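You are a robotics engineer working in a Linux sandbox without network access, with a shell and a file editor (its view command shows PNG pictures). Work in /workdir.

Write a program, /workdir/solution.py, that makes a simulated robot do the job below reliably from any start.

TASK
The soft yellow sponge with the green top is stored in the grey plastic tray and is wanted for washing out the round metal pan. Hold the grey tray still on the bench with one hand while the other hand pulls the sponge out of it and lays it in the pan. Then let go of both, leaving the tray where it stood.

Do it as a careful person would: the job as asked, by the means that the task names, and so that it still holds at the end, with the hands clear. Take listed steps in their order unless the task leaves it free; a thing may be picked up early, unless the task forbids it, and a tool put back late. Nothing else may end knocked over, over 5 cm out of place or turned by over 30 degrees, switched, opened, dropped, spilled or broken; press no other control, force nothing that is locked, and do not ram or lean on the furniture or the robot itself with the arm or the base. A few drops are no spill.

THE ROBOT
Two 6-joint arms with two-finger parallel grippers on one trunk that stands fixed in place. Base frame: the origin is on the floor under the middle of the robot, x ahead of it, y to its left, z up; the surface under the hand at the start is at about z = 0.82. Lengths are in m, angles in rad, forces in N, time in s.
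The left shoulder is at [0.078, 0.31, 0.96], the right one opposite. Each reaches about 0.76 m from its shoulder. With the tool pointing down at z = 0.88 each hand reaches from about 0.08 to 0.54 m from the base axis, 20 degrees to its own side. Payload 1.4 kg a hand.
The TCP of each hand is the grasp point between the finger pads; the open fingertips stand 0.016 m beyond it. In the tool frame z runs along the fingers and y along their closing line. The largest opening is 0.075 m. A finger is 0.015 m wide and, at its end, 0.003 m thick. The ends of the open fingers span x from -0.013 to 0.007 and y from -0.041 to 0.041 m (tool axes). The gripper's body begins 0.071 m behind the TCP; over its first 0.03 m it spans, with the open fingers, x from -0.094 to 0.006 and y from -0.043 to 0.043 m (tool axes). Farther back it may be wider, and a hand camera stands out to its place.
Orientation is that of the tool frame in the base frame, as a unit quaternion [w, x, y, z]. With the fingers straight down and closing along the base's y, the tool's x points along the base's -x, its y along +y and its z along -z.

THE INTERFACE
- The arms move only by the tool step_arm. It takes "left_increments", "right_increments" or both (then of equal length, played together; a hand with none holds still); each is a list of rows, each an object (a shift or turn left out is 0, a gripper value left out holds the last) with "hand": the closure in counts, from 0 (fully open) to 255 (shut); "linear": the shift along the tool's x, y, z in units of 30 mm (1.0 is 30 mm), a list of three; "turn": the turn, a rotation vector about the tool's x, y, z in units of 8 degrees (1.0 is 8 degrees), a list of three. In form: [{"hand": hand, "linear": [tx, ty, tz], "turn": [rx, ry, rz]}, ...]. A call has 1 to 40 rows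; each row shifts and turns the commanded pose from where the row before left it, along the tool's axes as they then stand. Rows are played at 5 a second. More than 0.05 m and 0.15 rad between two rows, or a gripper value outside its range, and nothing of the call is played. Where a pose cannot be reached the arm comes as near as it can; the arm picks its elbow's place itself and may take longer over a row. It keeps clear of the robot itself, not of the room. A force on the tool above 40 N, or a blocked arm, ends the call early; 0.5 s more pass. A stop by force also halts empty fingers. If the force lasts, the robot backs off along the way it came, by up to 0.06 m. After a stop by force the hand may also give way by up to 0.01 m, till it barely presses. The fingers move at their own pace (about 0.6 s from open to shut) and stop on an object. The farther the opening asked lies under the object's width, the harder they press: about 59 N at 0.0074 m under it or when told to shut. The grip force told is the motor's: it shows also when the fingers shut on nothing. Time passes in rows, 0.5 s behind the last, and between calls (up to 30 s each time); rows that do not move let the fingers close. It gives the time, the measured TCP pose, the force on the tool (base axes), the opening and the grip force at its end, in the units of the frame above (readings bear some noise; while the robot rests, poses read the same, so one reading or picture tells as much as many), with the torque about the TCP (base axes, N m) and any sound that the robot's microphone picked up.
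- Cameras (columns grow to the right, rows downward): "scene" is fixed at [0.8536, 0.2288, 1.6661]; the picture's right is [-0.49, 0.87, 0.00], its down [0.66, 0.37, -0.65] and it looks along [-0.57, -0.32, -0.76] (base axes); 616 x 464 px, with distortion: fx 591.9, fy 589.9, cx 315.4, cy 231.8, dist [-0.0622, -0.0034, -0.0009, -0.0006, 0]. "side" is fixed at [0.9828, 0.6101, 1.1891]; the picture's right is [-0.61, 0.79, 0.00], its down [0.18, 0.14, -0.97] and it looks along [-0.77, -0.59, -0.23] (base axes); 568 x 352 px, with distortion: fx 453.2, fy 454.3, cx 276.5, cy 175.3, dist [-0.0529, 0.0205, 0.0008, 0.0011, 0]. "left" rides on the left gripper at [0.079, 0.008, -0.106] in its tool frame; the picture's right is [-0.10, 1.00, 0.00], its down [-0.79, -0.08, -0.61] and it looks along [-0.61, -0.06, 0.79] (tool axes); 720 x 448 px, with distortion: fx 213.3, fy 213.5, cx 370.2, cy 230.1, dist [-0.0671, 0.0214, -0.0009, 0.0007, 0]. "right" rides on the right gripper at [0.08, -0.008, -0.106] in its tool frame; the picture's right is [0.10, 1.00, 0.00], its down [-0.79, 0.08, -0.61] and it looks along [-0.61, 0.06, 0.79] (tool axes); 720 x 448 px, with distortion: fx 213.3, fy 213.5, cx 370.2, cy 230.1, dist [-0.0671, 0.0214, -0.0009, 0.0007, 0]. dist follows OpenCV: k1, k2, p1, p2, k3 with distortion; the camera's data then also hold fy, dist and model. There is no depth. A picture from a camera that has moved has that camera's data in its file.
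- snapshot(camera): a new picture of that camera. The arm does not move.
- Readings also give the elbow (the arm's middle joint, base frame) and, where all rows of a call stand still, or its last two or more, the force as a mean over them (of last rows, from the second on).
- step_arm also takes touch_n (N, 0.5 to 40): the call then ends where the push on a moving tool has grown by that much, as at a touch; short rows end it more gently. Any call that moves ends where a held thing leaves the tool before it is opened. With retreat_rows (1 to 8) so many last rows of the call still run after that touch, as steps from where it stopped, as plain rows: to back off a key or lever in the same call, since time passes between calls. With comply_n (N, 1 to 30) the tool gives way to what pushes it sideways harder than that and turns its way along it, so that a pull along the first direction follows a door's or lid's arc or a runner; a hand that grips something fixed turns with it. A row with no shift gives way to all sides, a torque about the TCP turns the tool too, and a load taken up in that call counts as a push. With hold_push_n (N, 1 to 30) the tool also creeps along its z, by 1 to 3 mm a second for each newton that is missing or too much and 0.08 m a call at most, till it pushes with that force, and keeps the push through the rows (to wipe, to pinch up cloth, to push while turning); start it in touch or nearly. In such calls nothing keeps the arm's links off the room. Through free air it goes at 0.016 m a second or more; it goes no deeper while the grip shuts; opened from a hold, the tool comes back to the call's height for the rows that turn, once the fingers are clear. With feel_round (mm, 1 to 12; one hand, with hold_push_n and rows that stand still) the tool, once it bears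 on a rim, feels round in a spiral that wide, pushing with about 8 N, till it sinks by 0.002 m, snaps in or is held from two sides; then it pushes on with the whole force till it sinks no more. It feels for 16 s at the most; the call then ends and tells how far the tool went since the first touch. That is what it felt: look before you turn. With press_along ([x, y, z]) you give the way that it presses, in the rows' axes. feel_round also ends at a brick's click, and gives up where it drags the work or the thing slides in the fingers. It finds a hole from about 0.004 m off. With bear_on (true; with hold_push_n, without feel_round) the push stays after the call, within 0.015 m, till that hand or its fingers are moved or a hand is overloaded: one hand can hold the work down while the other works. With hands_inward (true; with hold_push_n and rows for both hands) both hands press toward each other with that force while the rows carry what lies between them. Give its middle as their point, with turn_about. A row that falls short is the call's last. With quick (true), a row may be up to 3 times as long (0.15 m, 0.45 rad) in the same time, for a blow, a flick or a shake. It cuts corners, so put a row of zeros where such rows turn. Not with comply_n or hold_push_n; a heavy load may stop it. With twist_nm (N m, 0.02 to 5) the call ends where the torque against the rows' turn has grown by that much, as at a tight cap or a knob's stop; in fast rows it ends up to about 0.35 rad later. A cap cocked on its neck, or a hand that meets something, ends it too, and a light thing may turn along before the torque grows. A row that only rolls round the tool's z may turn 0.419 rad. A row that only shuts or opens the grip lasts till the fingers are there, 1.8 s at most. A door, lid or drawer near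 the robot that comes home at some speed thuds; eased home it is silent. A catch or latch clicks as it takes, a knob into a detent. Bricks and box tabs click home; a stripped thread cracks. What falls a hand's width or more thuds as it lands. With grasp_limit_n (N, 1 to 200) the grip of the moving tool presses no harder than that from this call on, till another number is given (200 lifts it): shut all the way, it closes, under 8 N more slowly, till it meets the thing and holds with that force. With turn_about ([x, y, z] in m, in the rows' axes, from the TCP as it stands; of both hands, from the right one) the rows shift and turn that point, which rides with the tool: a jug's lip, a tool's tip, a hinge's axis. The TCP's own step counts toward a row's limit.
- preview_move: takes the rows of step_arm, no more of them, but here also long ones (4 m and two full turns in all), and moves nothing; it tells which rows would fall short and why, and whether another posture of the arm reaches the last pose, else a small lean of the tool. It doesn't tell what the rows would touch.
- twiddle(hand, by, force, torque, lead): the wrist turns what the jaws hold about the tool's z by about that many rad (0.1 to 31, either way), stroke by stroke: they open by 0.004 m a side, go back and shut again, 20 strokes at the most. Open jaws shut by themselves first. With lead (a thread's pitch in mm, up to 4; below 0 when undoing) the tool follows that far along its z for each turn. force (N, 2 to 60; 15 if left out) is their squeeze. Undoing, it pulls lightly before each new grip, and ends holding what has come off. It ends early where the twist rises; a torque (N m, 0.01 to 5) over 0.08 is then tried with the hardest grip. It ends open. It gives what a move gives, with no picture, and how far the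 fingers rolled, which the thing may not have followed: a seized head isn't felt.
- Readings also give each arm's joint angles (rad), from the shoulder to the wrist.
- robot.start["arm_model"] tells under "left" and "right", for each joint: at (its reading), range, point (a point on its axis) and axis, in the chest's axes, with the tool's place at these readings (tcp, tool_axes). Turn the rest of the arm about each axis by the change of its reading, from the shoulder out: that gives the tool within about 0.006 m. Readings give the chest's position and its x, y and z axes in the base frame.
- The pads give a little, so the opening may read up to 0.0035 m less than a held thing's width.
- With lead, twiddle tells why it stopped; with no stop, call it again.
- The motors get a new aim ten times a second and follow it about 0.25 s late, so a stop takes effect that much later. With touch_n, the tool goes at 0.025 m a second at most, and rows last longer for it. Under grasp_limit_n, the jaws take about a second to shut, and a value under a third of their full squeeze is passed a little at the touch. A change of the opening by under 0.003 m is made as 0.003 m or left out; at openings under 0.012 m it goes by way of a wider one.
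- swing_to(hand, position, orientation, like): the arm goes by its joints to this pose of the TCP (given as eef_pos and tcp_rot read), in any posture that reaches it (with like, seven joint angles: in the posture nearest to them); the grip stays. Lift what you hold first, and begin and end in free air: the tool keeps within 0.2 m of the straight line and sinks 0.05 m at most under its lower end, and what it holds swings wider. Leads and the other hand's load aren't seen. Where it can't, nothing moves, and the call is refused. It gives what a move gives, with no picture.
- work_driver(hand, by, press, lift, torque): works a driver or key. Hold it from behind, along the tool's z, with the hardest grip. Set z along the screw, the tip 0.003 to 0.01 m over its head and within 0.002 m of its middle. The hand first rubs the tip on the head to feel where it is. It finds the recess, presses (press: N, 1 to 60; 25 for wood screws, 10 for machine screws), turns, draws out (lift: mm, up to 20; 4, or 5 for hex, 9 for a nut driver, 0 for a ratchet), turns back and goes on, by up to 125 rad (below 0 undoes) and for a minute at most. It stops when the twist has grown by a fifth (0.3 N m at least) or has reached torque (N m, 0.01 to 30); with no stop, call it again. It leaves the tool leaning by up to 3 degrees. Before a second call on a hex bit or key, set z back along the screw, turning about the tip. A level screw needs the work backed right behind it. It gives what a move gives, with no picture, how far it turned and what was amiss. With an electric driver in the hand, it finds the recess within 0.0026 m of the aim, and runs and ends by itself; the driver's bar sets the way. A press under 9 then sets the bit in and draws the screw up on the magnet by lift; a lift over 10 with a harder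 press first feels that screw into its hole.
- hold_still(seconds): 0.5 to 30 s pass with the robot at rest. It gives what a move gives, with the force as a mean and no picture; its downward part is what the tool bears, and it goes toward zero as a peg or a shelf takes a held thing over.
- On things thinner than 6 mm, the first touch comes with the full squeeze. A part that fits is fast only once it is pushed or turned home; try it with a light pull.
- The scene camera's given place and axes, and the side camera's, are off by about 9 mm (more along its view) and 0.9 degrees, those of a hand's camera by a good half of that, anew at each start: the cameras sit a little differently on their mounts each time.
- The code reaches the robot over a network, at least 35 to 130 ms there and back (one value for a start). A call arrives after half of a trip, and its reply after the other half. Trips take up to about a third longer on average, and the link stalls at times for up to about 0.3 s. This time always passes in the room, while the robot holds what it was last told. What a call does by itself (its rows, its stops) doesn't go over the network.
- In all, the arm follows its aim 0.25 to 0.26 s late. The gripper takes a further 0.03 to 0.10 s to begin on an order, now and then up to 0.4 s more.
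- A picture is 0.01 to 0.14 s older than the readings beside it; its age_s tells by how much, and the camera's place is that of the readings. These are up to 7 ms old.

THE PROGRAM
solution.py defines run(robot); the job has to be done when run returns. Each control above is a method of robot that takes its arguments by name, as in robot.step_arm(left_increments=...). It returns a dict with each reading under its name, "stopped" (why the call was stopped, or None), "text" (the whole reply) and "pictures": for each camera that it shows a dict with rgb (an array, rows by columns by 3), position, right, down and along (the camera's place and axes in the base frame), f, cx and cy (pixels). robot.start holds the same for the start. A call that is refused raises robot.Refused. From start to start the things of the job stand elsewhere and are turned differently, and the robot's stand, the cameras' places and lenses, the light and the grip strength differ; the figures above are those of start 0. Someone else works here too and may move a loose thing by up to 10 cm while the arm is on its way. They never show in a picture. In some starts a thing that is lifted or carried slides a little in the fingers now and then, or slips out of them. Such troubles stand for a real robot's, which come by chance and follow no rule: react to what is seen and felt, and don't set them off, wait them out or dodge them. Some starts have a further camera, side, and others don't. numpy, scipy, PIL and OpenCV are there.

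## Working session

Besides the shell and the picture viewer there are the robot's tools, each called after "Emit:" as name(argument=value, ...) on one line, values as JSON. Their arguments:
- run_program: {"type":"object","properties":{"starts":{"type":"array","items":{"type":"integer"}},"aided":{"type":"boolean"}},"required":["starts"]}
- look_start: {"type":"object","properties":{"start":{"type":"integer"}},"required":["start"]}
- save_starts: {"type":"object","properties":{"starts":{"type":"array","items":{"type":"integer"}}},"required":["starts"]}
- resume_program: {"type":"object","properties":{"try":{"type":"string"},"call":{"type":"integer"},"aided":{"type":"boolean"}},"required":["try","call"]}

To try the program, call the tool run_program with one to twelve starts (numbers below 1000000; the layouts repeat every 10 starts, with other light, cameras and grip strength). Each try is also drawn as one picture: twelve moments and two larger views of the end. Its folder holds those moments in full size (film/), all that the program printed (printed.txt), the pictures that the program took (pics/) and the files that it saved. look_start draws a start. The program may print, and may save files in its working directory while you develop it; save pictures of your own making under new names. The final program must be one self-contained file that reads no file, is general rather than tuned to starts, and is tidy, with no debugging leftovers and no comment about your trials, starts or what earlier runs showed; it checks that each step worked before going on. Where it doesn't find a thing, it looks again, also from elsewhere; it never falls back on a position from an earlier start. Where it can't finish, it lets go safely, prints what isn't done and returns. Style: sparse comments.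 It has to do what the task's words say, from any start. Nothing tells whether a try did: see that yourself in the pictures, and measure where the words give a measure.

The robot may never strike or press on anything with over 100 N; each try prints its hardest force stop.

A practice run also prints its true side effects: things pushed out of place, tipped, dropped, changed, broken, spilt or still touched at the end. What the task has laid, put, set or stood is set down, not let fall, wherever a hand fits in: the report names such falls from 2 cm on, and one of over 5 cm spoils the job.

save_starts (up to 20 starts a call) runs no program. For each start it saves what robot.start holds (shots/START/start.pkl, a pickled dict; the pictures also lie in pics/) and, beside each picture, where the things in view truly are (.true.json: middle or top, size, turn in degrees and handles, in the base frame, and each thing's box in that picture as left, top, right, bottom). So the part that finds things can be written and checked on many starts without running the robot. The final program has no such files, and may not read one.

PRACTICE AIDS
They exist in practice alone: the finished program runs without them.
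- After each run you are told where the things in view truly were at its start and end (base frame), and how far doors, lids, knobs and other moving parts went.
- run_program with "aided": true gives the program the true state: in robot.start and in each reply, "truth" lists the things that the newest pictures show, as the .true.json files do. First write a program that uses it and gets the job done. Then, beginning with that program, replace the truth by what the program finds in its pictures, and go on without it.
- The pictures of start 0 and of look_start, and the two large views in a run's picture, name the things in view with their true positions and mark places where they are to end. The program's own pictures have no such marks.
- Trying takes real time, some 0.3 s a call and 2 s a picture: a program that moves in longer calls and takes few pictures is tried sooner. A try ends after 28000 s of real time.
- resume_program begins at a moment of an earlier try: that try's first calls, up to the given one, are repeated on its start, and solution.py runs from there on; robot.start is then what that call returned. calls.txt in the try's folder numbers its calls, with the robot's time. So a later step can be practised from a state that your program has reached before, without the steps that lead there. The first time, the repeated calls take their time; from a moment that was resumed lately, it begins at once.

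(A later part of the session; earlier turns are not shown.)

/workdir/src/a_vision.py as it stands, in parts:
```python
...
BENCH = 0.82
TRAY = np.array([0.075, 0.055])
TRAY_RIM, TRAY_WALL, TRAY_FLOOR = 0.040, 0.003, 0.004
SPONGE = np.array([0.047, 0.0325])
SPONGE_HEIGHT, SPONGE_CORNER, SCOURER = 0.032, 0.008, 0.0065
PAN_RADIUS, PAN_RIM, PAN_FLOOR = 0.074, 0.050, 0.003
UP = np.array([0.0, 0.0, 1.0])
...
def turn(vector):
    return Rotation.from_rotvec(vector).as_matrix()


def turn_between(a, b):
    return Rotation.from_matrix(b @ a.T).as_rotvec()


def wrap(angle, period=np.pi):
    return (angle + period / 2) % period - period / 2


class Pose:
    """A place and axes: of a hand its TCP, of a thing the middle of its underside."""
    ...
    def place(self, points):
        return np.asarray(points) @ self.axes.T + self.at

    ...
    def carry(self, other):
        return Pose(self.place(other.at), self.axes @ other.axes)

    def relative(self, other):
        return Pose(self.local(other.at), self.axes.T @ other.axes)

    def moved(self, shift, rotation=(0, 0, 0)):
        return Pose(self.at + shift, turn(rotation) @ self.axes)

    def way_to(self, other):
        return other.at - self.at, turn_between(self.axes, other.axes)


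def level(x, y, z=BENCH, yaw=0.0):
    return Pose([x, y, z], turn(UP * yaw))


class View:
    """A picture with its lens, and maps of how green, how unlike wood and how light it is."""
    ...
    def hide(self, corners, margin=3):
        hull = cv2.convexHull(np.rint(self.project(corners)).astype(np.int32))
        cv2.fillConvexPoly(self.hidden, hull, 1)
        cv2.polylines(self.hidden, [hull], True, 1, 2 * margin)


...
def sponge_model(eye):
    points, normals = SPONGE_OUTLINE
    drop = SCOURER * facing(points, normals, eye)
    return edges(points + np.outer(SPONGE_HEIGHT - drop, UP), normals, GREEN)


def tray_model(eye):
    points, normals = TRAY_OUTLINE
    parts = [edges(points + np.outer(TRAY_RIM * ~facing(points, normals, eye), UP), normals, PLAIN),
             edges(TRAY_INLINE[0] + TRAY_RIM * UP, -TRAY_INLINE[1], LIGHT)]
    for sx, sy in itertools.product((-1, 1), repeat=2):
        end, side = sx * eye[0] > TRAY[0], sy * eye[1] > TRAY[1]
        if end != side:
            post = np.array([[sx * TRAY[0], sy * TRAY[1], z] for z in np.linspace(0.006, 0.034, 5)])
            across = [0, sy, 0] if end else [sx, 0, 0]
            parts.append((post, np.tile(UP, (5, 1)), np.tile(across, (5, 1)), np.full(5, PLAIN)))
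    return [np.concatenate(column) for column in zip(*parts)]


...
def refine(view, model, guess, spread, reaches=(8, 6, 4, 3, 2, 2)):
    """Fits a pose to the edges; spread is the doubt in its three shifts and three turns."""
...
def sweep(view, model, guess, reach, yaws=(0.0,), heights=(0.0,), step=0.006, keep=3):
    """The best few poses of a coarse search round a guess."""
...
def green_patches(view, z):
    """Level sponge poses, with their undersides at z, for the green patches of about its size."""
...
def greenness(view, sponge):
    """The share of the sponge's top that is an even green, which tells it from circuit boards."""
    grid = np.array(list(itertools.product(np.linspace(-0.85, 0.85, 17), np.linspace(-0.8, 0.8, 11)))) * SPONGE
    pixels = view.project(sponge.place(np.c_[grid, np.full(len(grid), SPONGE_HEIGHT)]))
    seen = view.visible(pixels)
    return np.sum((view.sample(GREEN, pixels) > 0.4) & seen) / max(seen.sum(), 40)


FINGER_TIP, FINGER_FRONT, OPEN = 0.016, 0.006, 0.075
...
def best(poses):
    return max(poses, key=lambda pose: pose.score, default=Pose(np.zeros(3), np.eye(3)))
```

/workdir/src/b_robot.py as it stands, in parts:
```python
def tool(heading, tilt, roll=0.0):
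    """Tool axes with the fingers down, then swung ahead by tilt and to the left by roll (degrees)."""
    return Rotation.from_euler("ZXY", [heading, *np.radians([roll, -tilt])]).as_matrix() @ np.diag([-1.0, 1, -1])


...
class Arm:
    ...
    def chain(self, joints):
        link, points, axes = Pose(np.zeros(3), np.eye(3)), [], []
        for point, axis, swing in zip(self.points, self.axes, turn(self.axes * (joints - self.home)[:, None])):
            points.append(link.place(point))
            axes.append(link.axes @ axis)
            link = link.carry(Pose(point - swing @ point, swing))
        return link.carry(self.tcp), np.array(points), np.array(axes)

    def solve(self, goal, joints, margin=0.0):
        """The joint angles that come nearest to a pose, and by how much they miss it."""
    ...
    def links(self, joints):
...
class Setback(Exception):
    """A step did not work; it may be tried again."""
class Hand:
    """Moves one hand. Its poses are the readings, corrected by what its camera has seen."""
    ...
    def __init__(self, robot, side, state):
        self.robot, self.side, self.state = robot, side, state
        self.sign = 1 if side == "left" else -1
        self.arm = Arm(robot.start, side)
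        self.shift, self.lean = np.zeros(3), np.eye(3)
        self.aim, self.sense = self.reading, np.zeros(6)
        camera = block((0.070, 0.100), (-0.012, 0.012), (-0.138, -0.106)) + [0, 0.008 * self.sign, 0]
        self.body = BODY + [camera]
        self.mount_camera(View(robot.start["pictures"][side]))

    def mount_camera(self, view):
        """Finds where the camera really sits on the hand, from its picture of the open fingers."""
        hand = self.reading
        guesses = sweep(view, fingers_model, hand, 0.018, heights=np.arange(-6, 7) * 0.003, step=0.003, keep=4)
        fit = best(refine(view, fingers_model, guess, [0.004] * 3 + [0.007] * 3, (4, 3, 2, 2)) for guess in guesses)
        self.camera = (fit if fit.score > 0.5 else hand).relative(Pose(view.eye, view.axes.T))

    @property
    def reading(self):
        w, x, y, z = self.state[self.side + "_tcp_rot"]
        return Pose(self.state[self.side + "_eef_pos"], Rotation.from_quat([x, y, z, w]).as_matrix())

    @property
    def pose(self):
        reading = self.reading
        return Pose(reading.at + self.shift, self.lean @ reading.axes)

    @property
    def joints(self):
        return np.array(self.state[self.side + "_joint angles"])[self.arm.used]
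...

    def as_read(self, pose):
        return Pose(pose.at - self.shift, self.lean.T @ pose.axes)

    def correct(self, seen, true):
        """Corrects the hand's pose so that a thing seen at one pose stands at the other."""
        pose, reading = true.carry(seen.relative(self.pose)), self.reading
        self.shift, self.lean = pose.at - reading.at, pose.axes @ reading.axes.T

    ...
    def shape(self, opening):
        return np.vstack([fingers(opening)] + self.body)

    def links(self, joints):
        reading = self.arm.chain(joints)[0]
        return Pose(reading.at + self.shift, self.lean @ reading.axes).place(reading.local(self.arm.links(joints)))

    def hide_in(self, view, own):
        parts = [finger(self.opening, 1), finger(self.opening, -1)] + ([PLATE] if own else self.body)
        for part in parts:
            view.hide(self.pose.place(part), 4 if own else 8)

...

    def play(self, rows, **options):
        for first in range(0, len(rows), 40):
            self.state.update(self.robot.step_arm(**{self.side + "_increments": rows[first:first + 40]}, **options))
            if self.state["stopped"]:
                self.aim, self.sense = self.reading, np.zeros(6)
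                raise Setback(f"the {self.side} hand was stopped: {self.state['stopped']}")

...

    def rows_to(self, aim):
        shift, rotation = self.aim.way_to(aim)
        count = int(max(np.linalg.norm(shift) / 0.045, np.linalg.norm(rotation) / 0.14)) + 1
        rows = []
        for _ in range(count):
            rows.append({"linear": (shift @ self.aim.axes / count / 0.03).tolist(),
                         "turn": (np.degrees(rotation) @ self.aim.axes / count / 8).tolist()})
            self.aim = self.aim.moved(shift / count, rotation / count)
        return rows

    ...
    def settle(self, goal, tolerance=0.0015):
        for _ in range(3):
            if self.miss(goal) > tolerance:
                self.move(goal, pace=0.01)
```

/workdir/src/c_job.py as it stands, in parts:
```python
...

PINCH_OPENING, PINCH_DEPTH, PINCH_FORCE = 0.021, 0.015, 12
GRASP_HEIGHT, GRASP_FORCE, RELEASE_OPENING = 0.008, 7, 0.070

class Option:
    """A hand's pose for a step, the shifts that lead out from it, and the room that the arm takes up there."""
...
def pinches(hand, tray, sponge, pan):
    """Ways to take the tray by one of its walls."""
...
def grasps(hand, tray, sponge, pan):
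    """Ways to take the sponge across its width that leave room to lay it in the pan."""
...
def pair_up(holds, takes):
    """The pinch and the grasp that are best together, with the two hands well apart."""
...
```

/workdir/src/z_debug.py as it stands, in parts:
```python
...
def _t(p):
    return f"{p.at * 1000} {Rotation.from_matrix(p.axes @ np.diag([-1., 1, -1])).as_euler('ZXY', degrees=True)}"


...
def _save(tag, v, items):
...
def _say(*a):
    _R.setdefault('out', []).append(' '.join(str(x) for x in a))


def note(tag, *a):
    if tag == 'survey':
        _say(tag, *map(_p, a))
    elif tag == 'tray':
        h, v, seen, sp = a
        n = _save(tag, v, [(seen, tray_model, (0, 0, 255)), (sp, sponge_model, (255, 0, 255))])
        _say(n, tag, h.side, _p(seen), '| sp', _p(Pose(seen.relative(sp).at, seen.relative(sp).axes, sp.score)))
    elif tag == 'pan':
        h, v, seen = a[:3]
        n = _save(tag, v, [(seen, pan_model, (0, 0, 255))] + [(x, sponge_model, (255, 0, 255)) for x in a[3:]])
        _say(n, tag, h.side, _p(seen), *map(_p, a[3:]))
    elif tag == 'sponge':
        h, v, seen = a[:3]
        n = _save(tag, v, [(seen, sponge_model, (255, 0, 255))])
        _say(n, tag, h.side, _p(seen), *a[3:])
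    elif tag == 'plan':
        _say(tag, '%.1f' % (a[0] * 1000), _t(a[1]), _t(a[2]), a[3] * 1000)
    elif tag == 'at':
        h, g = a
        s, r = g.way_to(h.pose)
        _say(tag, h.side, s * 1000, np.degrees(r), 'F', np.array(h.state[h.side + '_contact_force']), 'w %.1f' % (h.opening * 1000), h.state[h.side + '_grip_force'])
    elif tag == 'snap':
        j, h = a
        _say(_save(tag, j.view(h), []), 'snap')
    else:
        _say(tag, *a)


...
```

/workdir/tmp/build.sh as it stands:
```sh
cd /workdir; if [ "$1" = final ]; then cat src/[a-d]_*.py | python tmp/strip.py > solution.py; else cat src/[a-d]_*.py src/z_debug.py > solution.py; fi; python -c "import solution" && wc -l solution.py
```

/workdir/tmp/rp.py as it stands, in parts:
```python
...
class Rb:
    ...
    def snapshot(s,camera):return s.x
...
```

View /workdir/tmp/m1.png

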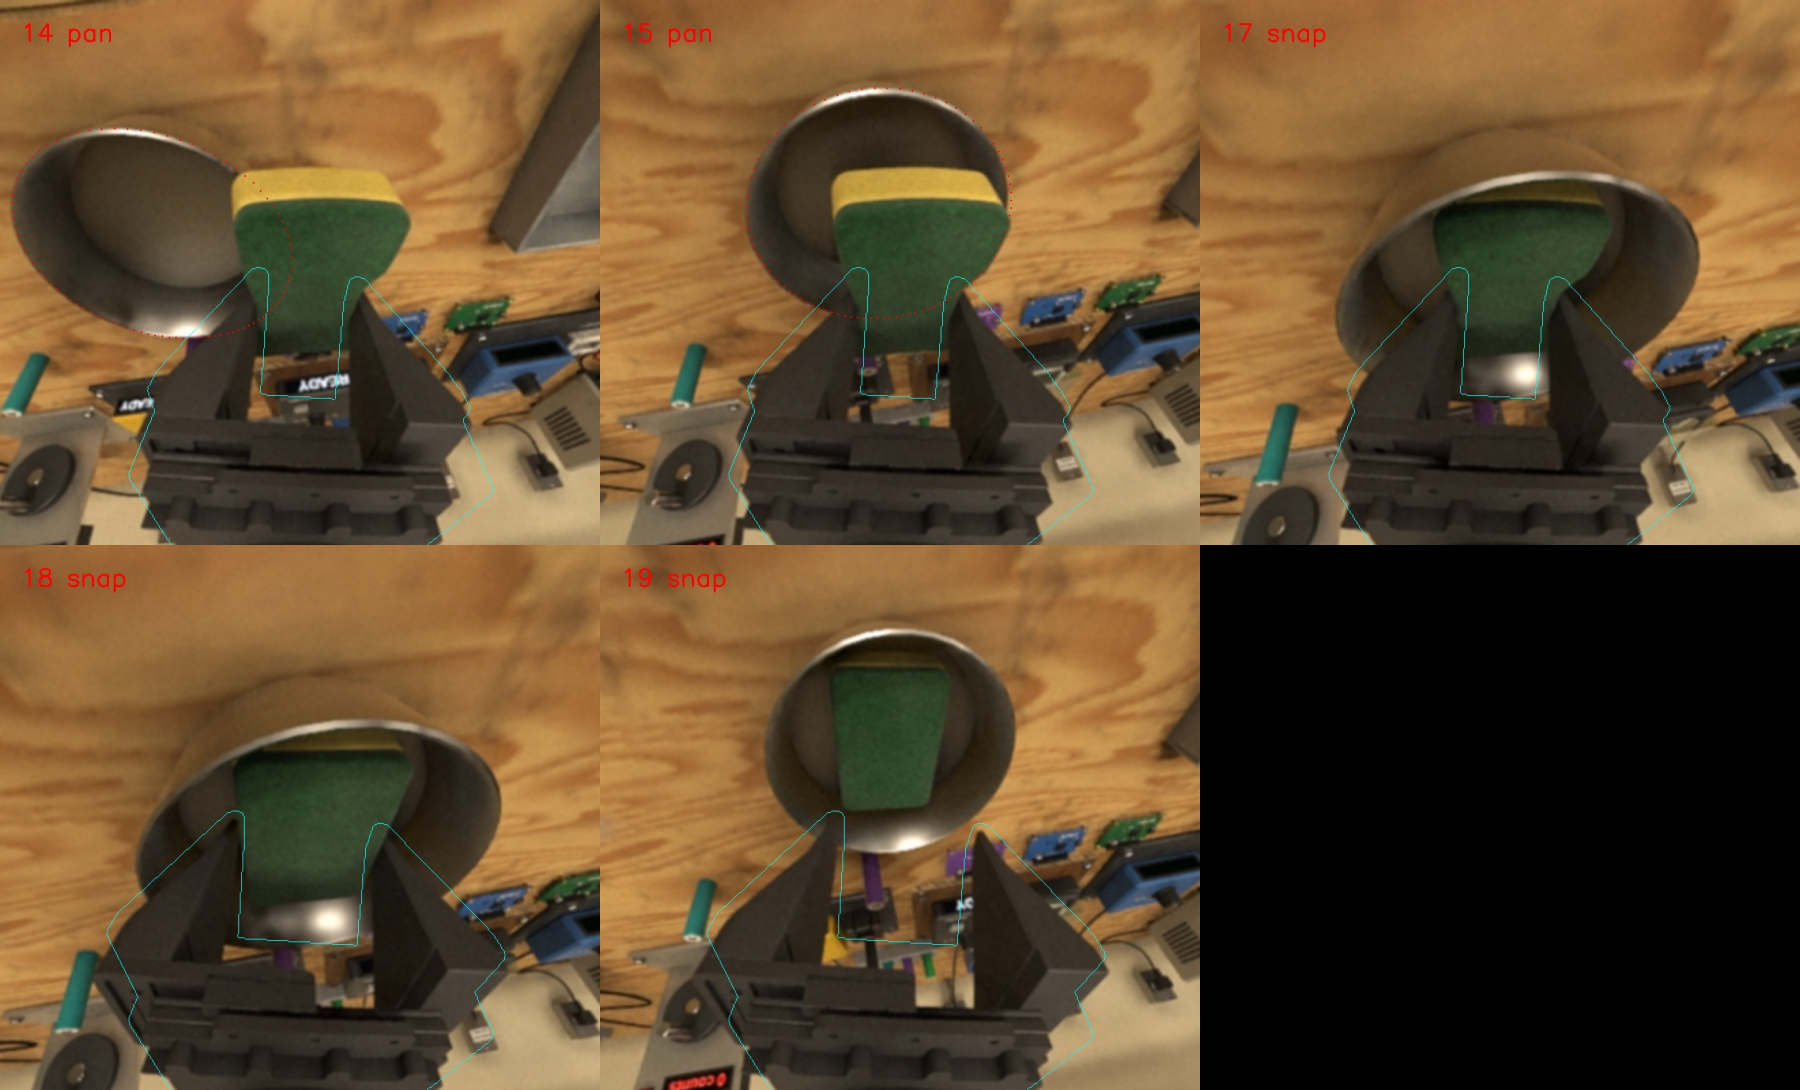

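```bash
cd /workdir; python - <<'E'
s=open('src/b_robot.py').read()
s=s.replace("self.aim, self.sense = self.reading, np.zeros(6)\n        camera","self.aim, self.sense, self.bias = self.reading, np.zeros(6), np.zeros(6)\n        camera")
s=s.replace('''    def as_read(self''','''    @property
    def squeeze(self):
        return self.state[self.side + "_grip_force"]

    def as_read(self''')
s=s[:s.index('    def play(self')]+'''    def play(self, rows):
        for first in range(0, len(rows), 40):
            self.state.update(self.robot.step_arm(**{self.side + "_increments": rows[first:first + 40]}))
            if self.state["stopped"]:
                self.aim, self.sense, self.bias = self.reading, np.zeros(6), np.zeros(6)
                raise Setback(f"the {self.side} hand was stopped: {self.state['stopped']}")

    def grip(self, *openings):
        self.play([{"hand": int(round(255 * (1 - opening / OPEN)))} for opening in openings] + [{}] * 2)

    def move(self, *goals, pace=0.022, free=True):
        """Goes straight from pose to pose; each joint's aim leads it by what its friction holds it back."""
        pose = self.reading
        joints = turned = self.arm.solve(pose, self.joints)[0]
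        rows = []
        for goal in map(self.as_read, goals):
            shift, rotation = pose.way_to(goal)
            count = int(max(np.linalg.norm(shift) / pace, np.linalg.norm(rotation) / (4 * pace))) + 1
            for part in np.arange(1, count + 1) / count:
                joints = self.arm.solve(pose.moved(part * shift, part * rotation), joints)[0]
                moving = np.abs(joints - turned) > 0.002
                self.sense = np.where(moving, np.sign(joints - turned), self.sense)
                turned = np.where(moving, joints, turned)
                aim = joints + self.bias + self.sense * self.LAG
                rows += self.rows_to(self.arm.chain(aim)[0])
            pose = goal
        self.play(rows + [{}] * 2)
        if free:
            self.bias += np.clip(joints - self.arm.solve(self.reading, joints)[0], -0.012, 0.012)

'''+s[s.index('    def rows_to'):]
open('src/b_robot.py','w').write(s)

s=open('src/a_vision.py').read()
s=s.replace('''def tray_model(eye):''','''def ends_model(eye):
    """The two ends of the sponge, which keep their shape in a grip."""
    model = sponge_model(eye)
    return [column[np.abs(model[0][:, 0]) > SPONGE[0] - 0.012] for column in model]


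def tray_model(eye):''')
open('src/a_vision.py','w').write(s)

s=open('src/c_job.py').read()
s=s.replace("PINCH_OPENING, PINCH_DEPTH, PINCH_FORCE = 0.021, 0.015, 12\nGRASP_HEIGHT, GRASP_FORCE, RELEASE_OPENING = 0.008, 7, 0.070",
"PINCH_OPENING, PINCH_DEPTH = 0.021, 0.015\nGRASP_HEIGHT, GRASP_OPENING, RELEASE_OPENING = 0.008, 0.044, 0.070")
open('src/c_job.py','w').write(s)
E
cat > src/d_flow.py <<'E'


LOOSE = [0.02, 0.02, 0.02, 0.08, 0.08, 0.1]
UPRIGHT = [0.01, 0.01, 0.02, 0, 0, 0.1]
ORIGIN = Pose(np.zeros(3), np.eye(3))
SPONGE_CORNERS = np.array(list(itertools.product(*[(-half, half) for half in SPONGE], (0, SPONGE_HEIGHT))))


def find_sponge(view, spread, z=BENCH + TRAY_FLOOR):
    fits = [refine(view, sponge_model, patch, spread) for patch in green_patches(view, z)]
    return best(fit for fit in fits if greenness(view, fit) > 0.8)


def find(view, model, guess, spread, reach, yaws=(0.0,), heights=(0.0,), keep=4):
    return best(refine(view, model, pose, spread, (5, 4, 3, 2, 2))
                for pose in sweep(view, model, guess, reach, yaws, heights, keep=keep))


def on_bench(view, seen):
    """Slides a pose that was seen from afar along the line of sight till it stands on the bench."""
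    x, y, _ = view.eye + (seen.at - view.eye) * (BENCH - view.eye[2]) / (seen.at[2] - view.eye[2])
    return level(x, y, BENCH, seen.yaw)


def apart(a, b):
    """How far the rim of a thing of the tray's size has gone between two poses."""
    shift, rotation = a.way_to(b)
    return np.linalg.norm(shift) + TRAY[0] * np.linalg.norm(rotation)


class Job:
    def __init__(self, robot):
        self.robot, self.state = robot, dict(robot.start)
        self.hands = [Hand(robot, side, self.state) for side in ("left", "right")]

    def view(self, hand):
        view = hand.view()
        self.hands[hand is self.hands[0]].hide_in(view, own=False)
        return view

    def scene(self):
        return View(self.robot.snapshot(camera="scene")["pictures"]["scene"])

    def survey(self):
        view = self.scene()
        sponge = find_sponge(view, UPRIGHT)
        tray = find(view, tray_model, sponge.moved(-TRAY_FLOOR * UP), UPRIGHT, 0.03, np.arange(-3, 4) * 0.1)
        pan = find(view, pan_model, level(0.4, 0), UPRIGHT, 0.5, keep=5)
        note("survey", sponge, tray, pan)
        if min(sponge.score, tray.score, pan.score) < 0.5:
            raise Setback("the scene camera does not show the sponge, the tray and the pan")
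        self.tray, self.pan = on_bench(view, tray), on_bench(view, pan)
        self.sponge = self.tray.moved(TRAY_FLOOR * UP)
        self.holder, self.taker = self.hands[::1 if self.pan.at[1] < self.tray.at[1] else -1]

    def level_by(self, hand, seen):
        """Corrects the hand's height and lean by a thing that stands on the bench; gives that thing's pose."""
        upright = turn(turn_between(seen.axes, level(0, 0, 0, seen.yaw).axes))
        x, y, _ = hand.pose.at + upright @ (seen.at - hand.pose.at)
        true = level(x, y, BENCH, seen.yaw)
        hand.correct(seen, true)
        return true

    def locate_tray(self, view):
        seen = refine(view, tray_model, self.tray, LOOSE)
        if seen.score < 0.85:
            guesses = [self.tray]
            sponge = find_sponge(view, LOOSE)
            if sponge.score > 0.4:
                guesses.append(level(*sponge.at[:2], BENCH, self.tray.yaw + wrap(sponge.yaw - self.tray.yaw)))
            seen = best([seen] + [find(view, tray_model, guess, LOOSE, 0.03, (-0.1, 0, 0.1), np.arange(-2, 3) * 0.012)
                                  for guess in guesses])
        if seen.score < 0.6:
            note("tray", self.taker, view, seen, seen)
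            raise Setback("the tray is not in view")
        return seen

    def see_tray(self, hand):
        """The holder's look places the tray; the taker's look corrects the taker and places the sponge."""
        view = self.view(hand)
        seen, inside = self.locate_tray(view), self.tray.relative(self.sponge)
        if hand is self.holder:
            self.tray = self.level_by(hand, seen)
            note("tray", hand, view, seen, seen.carry(inside))
        else:
            sponge = refine(view, sponge_model, seen.carry(inside), [0.01, 0.01, 0.001, 0, 0, 0.1], (12, 8, 6, 4, 3, 2))
            note("tray", hand, view, seen, sponge)
            inside = seen.relative(sponge) if sponge.score > 0.5 else inside
            hand.correct(seen, self.tray)
        self.sponge = self.tray.carry(inside)

    def see_held(self, view):
        """Checks that the sponge is in the fingers, finds how it sits there, and masks it."""
        hand = self.taker
        seen = refine(view, ends_model, hand.pose.carry(self.held), [0.008, 0.003, 0.005, 0.05, 0.12, 0.05])
        note("sponge", hand, view, seen, _t(seen.relative(hand.pose)), _t(self.held.relative(ORIGIN)), hand.opening, hand.squeeze)
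        if seen.score > 0.5:
            self.held = hand.pose.relative(seen)
        view.hide(hand.pose.carry(self.held).place(SPONGE_CORNERS))

    def see_pan(self, view):
        spread = [0.02, 0.02, 0.01, 0.03, 0.03, 0]
        seen = refine(view, pan_model, self.pan, spread)
        if seen.score < 0.8:
            seen = best([seen, find(view, pan_model, self.pan, spread, 0.13, heights=(-0.012, 0, 0.012))])
        note("pan", self.taker, view, seen)
        if seen.score < 0.55:
            raise Setback("the pan is not in view")
        self.pan = self.level_by(self.taker, seen)

    def stand_by(self):
        """Brings both hands to where their cameras overlook the tray."""
        goals = {hand: Pose(self.tray.at + [-0.04, 0.115 * hand.sign, 0.16], tool(0, 30)) for hand in self.hands}
        for hand in sorted(goals, key=lambda hand: hand.sign * (hand.pose.at[1] - goals[hand].at[1])):
            hand.move(goals[hand], pace=0.03)

    def hold_tray(self):
        self.survey()
        hand = self.holder
        self.stand_by()
        self.see_tray(hand)
        self.see_tray(self.taker)
        gap, hold, take = pair_up(pinches(hand, self.tray, self.sponge, self.pan),
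                                  grasps(self.taker, self.tray, self.sponge, self.pan))
        note("plan", gap, self.tray.relative(hold.pose), self.tray.relative(take.pose), take.exits[0])
        planned, pinch = self.tray, self.tray.relative(hold.pose)
        low, high = hold.exits
        hand.grip(PINCH_OPENING)
        for shift in (high + 0.02 * UP, high - 0.01 * UP):
            hand.move(self.tray.carry(pinch).moved(shift))
            self.see_tray(hand)
            if apart(planned, self.tray) > 0.035:
                raise Setback("the tray has moved")
        goal = self.tray.carry(pinch)
        hand.move(goal.moved(low), pace=0.012)
        hand.settle(goal.moved(low))
        hand.move(goal, pace=0.008, free=False)
        note("at", hand, goal)
        hand.grip(0.008, 0.0012)
        note("at", hand, goal)
        if not (0.002 < hand.opening < 0.006 and hand.squeeze > 3):
            raise Setback("the fingers have missed the tray's wall")

    def take_sponge(self):
        hand, holder = self.taker, self.holder
        self.see_tray(hand)
        hold = Option(holder.pose, [], np.vstack([holder.pose.place(holder.shape(TRAY_WALL)), holder.links(holder.joints)]), 0)
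        gap, _, take = pair_up([hold], grasps(hand, self.tray, self.sponge, self.pan))
        note("plan", gap, self.tray.relative(hold.pose), self.tray.relative(take.pose), take.exits[0])
        grasp, (low, high) = self.sponge.relative(take.pose), take.exits
        for shift in (high + [0, 0.025 * hand.sign, 0.015], high):
            hand.move(self.sponge.carry(grasp).moved(shift))
            self.see_tray(hand)
        goal = self.sponge.carry(grasp)
        hand.move(goal.moved(low), pace=0.012)
        hand.settle(goal.moved(low))
        hand.move(goal, pace=0.008, free=False)
        note("at", hand, goal)
        hand.grip(0.058, GRASP_OPENING)
        note("at", hand, goal)
        self.held = hand.pose.relative(self.sponge)
        self.see_held(self.view(hand))
        hand.move(goal.moved(low), goal.moved(high), pace=0.01)
        note("at", hand, goal.moved(high))

    def lay_sponge(self):
        hand = self.taker

        def over(shift):
            return level(*(self.pan.at + shift), self.sponge.yaw).carry(self.held.relative(ORIGIN))

        for shift in ([0, -0.08 * hand.sign, 0.068], [0, 0, 0.068]):
            hand.move(over(shift))
            view = self.view(hand)
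            self.see_held(view)
            self.see_pan(view)
        hand.settle(over(0.06 * UP))
        goal = over(PAN_FLOOR * UP)
        hand.move(goal, pace=0.008, free=False)
        note("at", hand, goal)
        hand.grip(0.058, RELEASE_OPENING)
        hand.move(goal.moved(0.08 * UP), pace=0.012)
        note("snap", self, hand)

    def let_go(self):
        hand = self.holder
        hand.grip(PINCH_OPENING)
        hand.move(hand.pose.moved(0.07 * UP), pace=0.012)


def run(robot):
    job = Job(robot)
    try:
        job.hold_tray()
        job.take_sponge()
        job.lay_sponge()
        job.let_go()
    except Setback as trouble:
        print(trouble)
        note("setback", trouble)
        note("snap", job, job.taker)
        note("scene", job.scene())
E
python - <<'E'
s=open('/workdir/src/z_debug.py').read()
s=s.replace("    elif tag == 'snap':","    elif tag == 'scene':\n        _say(_save(tag, a[0], []), 'scene')\n    elif tag == 'snap':")
open('/workdir/src/z_debug.py','w').write(s)
E
sh tmp/build.sh
```

```text
928 solution.py
```

Emit:
run_program(starts=[0,1,2,3], aided=true)

```text
start 0: the program ran to its end; ended at 32 s after 23 calls; force stops 0; side effects: tray is still touched; sponge is still touched; picture: runs/009_start0/film.png
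truly, at the start (base frame, m): parts tray middle [0.392, 0.12, 0.84], turned 0.0 degrees; sponge middle [0.393, 0.12, 0.84]; soil pan middle [0.418, -0.186, 0.845], turned -18.0 degrees; battery cell middle [0.552, -0.22, 0.852], turned -70.0 degrees; circuit board middle [0.592, -0.1, 0.828], turned -89.0 degrees; red servo horn middle [0.593, 0.346, 0.863], turned to 50.0 degrees (shut -80.0, open 80.0); servo middle [0.59, 0.36, 0.838], turned -96.0 degrees; circuit board middle [0.592, 0.0, 0.828], turned -90.0 degrees; battery cell middle [0.552, -0.4, 0.852], turned -70.0 degrees; blue servo horn middle [0.587, 0.265, 0.863], turned to -40.0 degrees (shut -80.0, open 80.0); servo middle [0.59, 0.28, 0.838], turned -86.0 degrees; board programmer flash key middle [0.692, -0.125, 0.865], slid to -0.0 (shut 0.0, open 0.003); circuit board middle [0.592, 0.1, 0.828], turned -92.0 degrees; cell tester contact arm middle [0.724, -0.25, 0.935], turned to 110.0 degrees (shut 0.0, open 110.0)
truly, at the end (base frame, m): parts tray middle [0.391, 0.118, 0.84], turned -1.0 degrees; sponge middle [0.39, 0.119, 0.841]; soil pan middle [0.418, -0.186, 0.845], turned -18.0 degrees; circuit board middle [0.592, 0.1, 0.828], turned -92.0 degrees; circuit board middle [0.592, 0.0, 0.828], turned -90.0 degrees; blue servo horn middle [0.587, 0.265, 0.863], turned to -40.0 degrees (shut -80.0, open 80.0); servo middle [0.59, 0.28, 0.838], turned -86.0 degrees; circuit board middle [0.592, -0.1, 0.828], turned -89.0 degrees; red servo horn middle [0.593, 0.346, 0.863], turned to 50.0 degrees (shut -80.0, open 80.0); servo middle [0.59, 0.36, 0.838], turned -96.0 degrees; servo tester dial middle [0.7, 0.19, 0.882], turned to 0.0 degrees (shut 0.0, open 120.0); board programmer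 safety lid middle [0.713, -0.002, 0.876], turned to -0.0 degrees (shut 0.0, open 100.0); battery cell middle [0.552, -0.22, 0.852], turned -70.0 degrees; board programmer flash key middle [0.692, -0.125, 0.865], slid to -0.0 (shut 0.0, open 0.003); board programmer firmware dial middle [0.742, -0.106, 0.872], turned to 0.0 degrees (shut 0.0, open 120.0)
truly, parts that move: red servo horn turns from -80 (shut) to 80 (open) degrees: 50 at the start, 50 to 50 on the way, 50 at the end; blue servo horn turns from -80 (shut) to 80 (open) degrees: -40 at the start, -40 to -40 on the way, -40 at the end; board programmer flash key slides from 0 (shut) to 3 (open) mm: -0 at the start, -0 to -0 on the way, -0 at the end; cell tester contact arm turns from 0 (shut) to 110 (open) degrees: 110 at the start, 110 to 110 on the way, 110 at the end; board programmer safety lid turns from 0 (shut) to 100 (open) degrees: -0 at the start, -0 to -0 on the way, -0 at the end; board programmer firmware dial turns from 0 (shut) to 120 (open) degrees: 0 at the start, 0 to 0 on the way, 0 at the end; servo tester dial turns from 0 (shut) to 120 (open) degrees: 0 at the start, 0 to 0 on the way, 0 at the end
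the right hand was stopped: stopped in row 3 (right hand): the held thing left the tool; the commanded pose is now the measured one

start 1: the program ran to its end; ended at 54 s after 36 calls; force stops 0; side effects: none; picture: runs/009_start1/film.png
truly, at the start (base frame, m): parts tray middle [0.452, 0.07, 0.84], turned 0.0 degrees; sponge middle [0.453, 0.07, 0.84]; soil pan middle [0.432, -0.317, 0.845], turned 1.0 degrees; battery cell middle [0.612, -0.27, 0.852], turned -70.0 degrees; circuit board middle [0.592, -0.15, 0.828], turned -89.0 degrees; red servo horn middle [0.593, 0.296, 0.863], turned to 50.0 degrees (shut -80.0, open 80.0); servo middle [0.59, 0.31, 0.838], turned -96.0 degrees; blue servo horn middle [0.587, 0.215, 0.863], turned to -40.0 degrees (shut -80.0, open 80.0); circuit board middle [0.592, -0.05, 0.828], turned -90.0 degrees; servo middle [0.59, 0.23, 0.838], turned -86.0 degrees; battery cell middle [0.612, -0.45, 0.852], turned -70.0 degrees; board programmer flash key middle [0.692, -0.175, 0.865], slid to -0.0 (shut 0.0, open 0.003); cell tester contact arm middle [0.724, -0.3, 0.935], turned to 110.0 degrees (shut 0.0, open 110.0); circuit board middle [0.592, 0.05, 0.828], turned -92.0 degrees; cell tester test key middle [0.702, -0.38, 0.867], slid to -0.0 (shut 0.0, open 0.003); gear motor middle [0.62, 0.674, 0.839], turned -82.0 degrees
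truly, at the end (base frame, m): parts tray middle [0.452, 0.069, 0.84], turned 0.0 degrees; sponge middle [0.429, -0.32, 0.84]; soil pan middle [0.432, -0.317, 0.845], turned 1.0 degrees; battery cell middle [0.612, -0.27, 0.852], turned -70.0 degrees; battery cell middle [0.612, -0.45, 0.852], turned -70.0 degrees; circuit board middle [0.592, 0.05, 0.828], turned -92.0 degrees; circuit board middle [0.592, -0.15, 0.828], turned -89.0 degrees; blue servo horn middle [0.587, 0.215, 0.863], turned to -40.0 degrees (shut -80.0, open 80.0); cell tester test key middle [0.702, -0.38, 0.867], slid to -0.0 (shut 0.0, open 0.003); servo middle [0.59, 0.23, 0.838], turned -86.0 degrees; cell tester contact arm middle [0.724, -0.3, 0.935], turned to 110.0 degrees (shut 0.0, open 110.0); circuit board middle [0.592, -0.05, 0.828], turned -90.0 degrees; board programmer flash key middle [0.692, -0.175, 0.865], slid to -0.0 (shut 0.0, open 0.003); red servo horn middle [0.593, 0.296, 0.863], turned to 50.0 degrees (shut -80.0, open 80.0); servo middle [0.59, 0.31, 0.838], turned -96.0 degrees; servo tester dial middle [0.7, 0.14, 0.882], turned to 0.0 degrees (shut 0.0, open 120.0)
truly, parts that move: red servo horn turns from -80 (shut) to 80 (open) degrees: 50 at the start, 50 to 50 on the way, 50 at the end; blue servo horn turns from -80 (shut) to 80 (open) degrees: -40 at the start, -40 to -40 on the way, -40 at the end; board programmer flash key slides from 0 (shut) to 3 (open) mm: -0 at the start, -0 to -0 on the way, -0 at the end; cell tester contact arm turns from 0 (shut) to 110 (open) degrees: 110 at the start, 110 to 110 on the way, 110 at the end; cell tester test key slides from 0 (shut) to 3 (open) mm: -0 at the start, -0 to -0 on the way, -0 at the end; board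 programmer safety lid turns from 0 (shut) to 100 (open) degrees: -0 at the start, -0 to -0 on the way, -0 at the end; servo tester dial turns from 0 (shut) to 120 (open) degrees: 0 at the start, 0 to 0 on the way, 0 at the end; board programmer firmware dial turns from 0 (shut) to 120 (open) degrees: 0 at the start, 0 to 0 on the way, 0 at the end

start 2: the program ran to its end; ended at 39 s after 28 calls; force stops 0; side effects: tray is still touched; sponge is still touched; picture: runs/009_start2/film.png
truly, at the start (base frame, m): parts tray middle [0.397, 0.07, 0.84], turned 0.0 degrees; sponge middle [0.398, 0.07, 0.84]; soil pan middle [0.4, -0.136, 0.845], turned 137.0 degrees; battery cell middle [0.557, -0.27, 0.852], turned -70.0 degrees; circuit board middle [0.592, -0.15, 0.828], turned -89.0 degrees; circuit board middle [0.592, -0.05, 0.828], turned -90.0 degrees; red servo horn middle [0.593, 0.296, 0.863], turned to 50.0 degrees (shut -80.0, open 80.0); servo middle [0.59, 0.31, 0.838], turned -96.0 degrees; circuit board middle [0.592, 0.05, 0.828], turned -92.0 degrees; board programmer flash key middle [0.692, -0.175, 0.865], slid to -0.0 (shut 0.0, open 0.003); blue servo horn middle [0.587, 0.215, 0.863], turned to -40.0 degrees (shut -80.0, open 80.0); servo middle [0.59, 0.23, 0.838], turned -86.0 degrees; battery cell middle [0.557, -0.45, 0.852], turned -70.0 degrees; board programmer safety lid middle [0.713, -0.052, 0.876], turned to -0.0 degrees (shut 0.0, open 100.0); gear motor middle [0.62, 0.674, 0.839], turned -82.0 degrees
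truly, at the end (base frame, m): parts tray middle [0.397, 0.07, 0.84], turned 0.0 degrees; sponge middle [0.401, 0.071, 0.841]; soil pan middle [0.4, -0.136, 0.845], turned 137.0 degrees; circuit board middle [0.592, 0.05, 0.828], turned -92.0 degrees; circuit board middle [0.592, -0.05, 0.828], turned -90.0 degrees; blue servo horn middle [0.587, 0.215, 0.863], turned to -40.0 degrees (shut -80.0, open 80.0); servo middle [0.59, 0.23, 0.838], turned -86.0 degrees; circuit board middle [0.592, -0.15, 0.828], turned -89.0 degrees; red servo horn middle [0.593, 0.296, 0.863], turned to 50.0 degrees (shut -80.0, open 80.0); servo tester dial middle [0.7, 0.14, 0.882], turned to 0.0 degrees (shut 0.0, open 120.0); servo middle [0.59, 0.31, 0.838], turned -96.0 degrees; board programmer safety lid middle [0.713, -0.052, 0.876], turned to -0.0 degrees (shut 0.0, open 100.0); battery cell middle [0.557, -0.27, 0.852], turned -70.0 degrees; board programmer flash key middle [0.692, -0.175, 0.865], slid to -0.0 (shut 0.0, open 0.003); board programmer firmware dial middle [0.742, -0.156, 0.872], turned to 0.0 degrees (shut 0.0, open 120.0)
truly, parts that move: red servo horn turns from -80 (shut) to 80 (open) degrees: 50 at the start, 50 to 50 on the way, 50 at the end; board programmer flash key slides from 0 (shut) to 3 (open) mm: -0 at the start, -0 to -0 on the way, -0 at the end; blue servo horn turns from -80 (shut) to 80 (open) degrees: -40 at the start, -40 to -40 on the way, -40 at the end; board programmer safety lid turns from 0 (shut) to 100 (open) degrees: -0 at the start, -0 to -0 on the way, -0 at the end; servo tester dial turns from 0 (shut) to 120 (open) degrees: 0 at the start, 0 to 0 on the way, 0 at the end; board programmer firmware dial turns from 0 (shut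) to 120 (open) degrees: 0 at the start, 0 to 0 on the way, 0 at the end; cell tester contact arm turns from 0 (shut) to 110 (open) degrees: 110 at the start, 110 to 110 on the way, 110 at the end
the right hand was stopped: stopped in row 3 (right hand): the held thing left the tool; the commanded pose is now the measured one

start 3: the program ran to its end; ended at 36 s after 29 calls; force stops 0; side effects: tray is still touched; sponge is still touched; picture: runs/009_start3/film.png
truly, at the start (base frame, m): parts tray middle [0.43, 0.103, 0.84], turned 0.0 degrees; sponge middle [0.431, 0.103, 0.84]; soil pan middle [0.401, -0.177, 0.845], turned 103.0 degrees; battery cell middle [0.59, -0.237, 0.852], turned -70.0 degrees; circuit board middle [0.592, -0.15, 0.828], turned -89.0 degrees; circuit board middle [0.592, -0.05, 0.828], turned -90.0 degrees; red servo horn middle [0.593, 0.296, 0.863], turned to 50.0 degrees (shut -80.0, open 80.0); servo middle [0.59, 0.31, 0.838], turned -96.0 degrees; blue servo horn middle [0.587, 0.215, 0.863], turned to -40.0 degrees (shut -80.0, open 80.0); circuit board middle [0.592, 0.05, 0.828], turned -92.0 degrees; servo middle [0.59, 0.23, 0.838], turned -86.0 degrees; battery cell middle [0.59, -0.417, 0.852], turned -70.0 degrees; board programmer flash key middle [0.692, -0.175, 0.865], slid to -0.0 (shut 0.0, open 0.003); gear motor middle [0.62, 0.674, 0.839], turned -82.0 degrees
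truly, at the end (base frame, m): parts tray middle [0.43, 0.103, 0.84], turned 0.0 degrees; sponge middle [0.431, 0.106, 0.841]; soil pan middle [0.401, -0.177, 0.845], turned 103.0 degrees; circuit board middle [0.592, 0.05, 0.828], turned -92.0 degrees; blue servo horn middle [0.587, 0.215, 0.863], turned to -40.0 degrees (shut -80.0, open 80.0); servo middle [0.59, 0.23, 0.838], turned -86.0 degrees; circuit board middle [0.592, -0.05, 0.828], turned -90.0 degrees; red servo horn middle [0.593, 0.296, 0.863], turned to 50.0 degrees (shut -80.0, open 80.0); servo middle [0.59, 0.31, 0.838], turned -96.0 degrees; servo tester dial middle [0.7, 0.14, 0.882], turned to 0.0 degrees (shut 0.0, open 120.0); circuit board middle [0.592, -0.15, 0.828], turned -89.0 degrees; board programmer safety lid middle [0.713, -0.052, 0.876], turned to -0.0 degrees (shut 0.0, open 100.0); battery cell middle [0.59, -0.237, 0.852], turned -70.0 degrees; board programmer flash key middle [0.692, -0.175, 0.865], slid to -0.0 (shut 0.0, open 0.003); board programmer firmware dial middle [0.742, -0.156, 0.872], turned to 0.0 degrees (shut 0.0, open 120.0); black test lead middle [0.775, 0.342, 0.833]
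truly, parts that move: red servo horn turns from -80 (shut) to 80 (open) degrees: 50 at the start, 50 to 50 on the way, 50 at the end; blue servo horn turns from -80 (shut) to 80 (open) degrees: -40 at the start, -40 to -40 on the way, -40 at the end; board programmer flash key slides from 0 (shut) to 3 (open) mm: -0 at the start, -0 to -0 on the way, -0 at the end; board programmer safety lid turns from 0 (shut) to 100 (open) degrees: -0 at the start, -0 to -0 on the way, -0 at the end; servo tester dial turns from 0 (shut) to 120 (open) degrees: 0 at the start, 0 to 0 on the way, 0 at the end; board programmer firmware dial turns from 0 (shut) to 120 (open) degrees: 0 at the start, 0 to 0 on the way, 0 at the end
the right hand was stopped: stopped in row 3 (right hand): the held thing left the tool; the commanded pose is now the measured one
```

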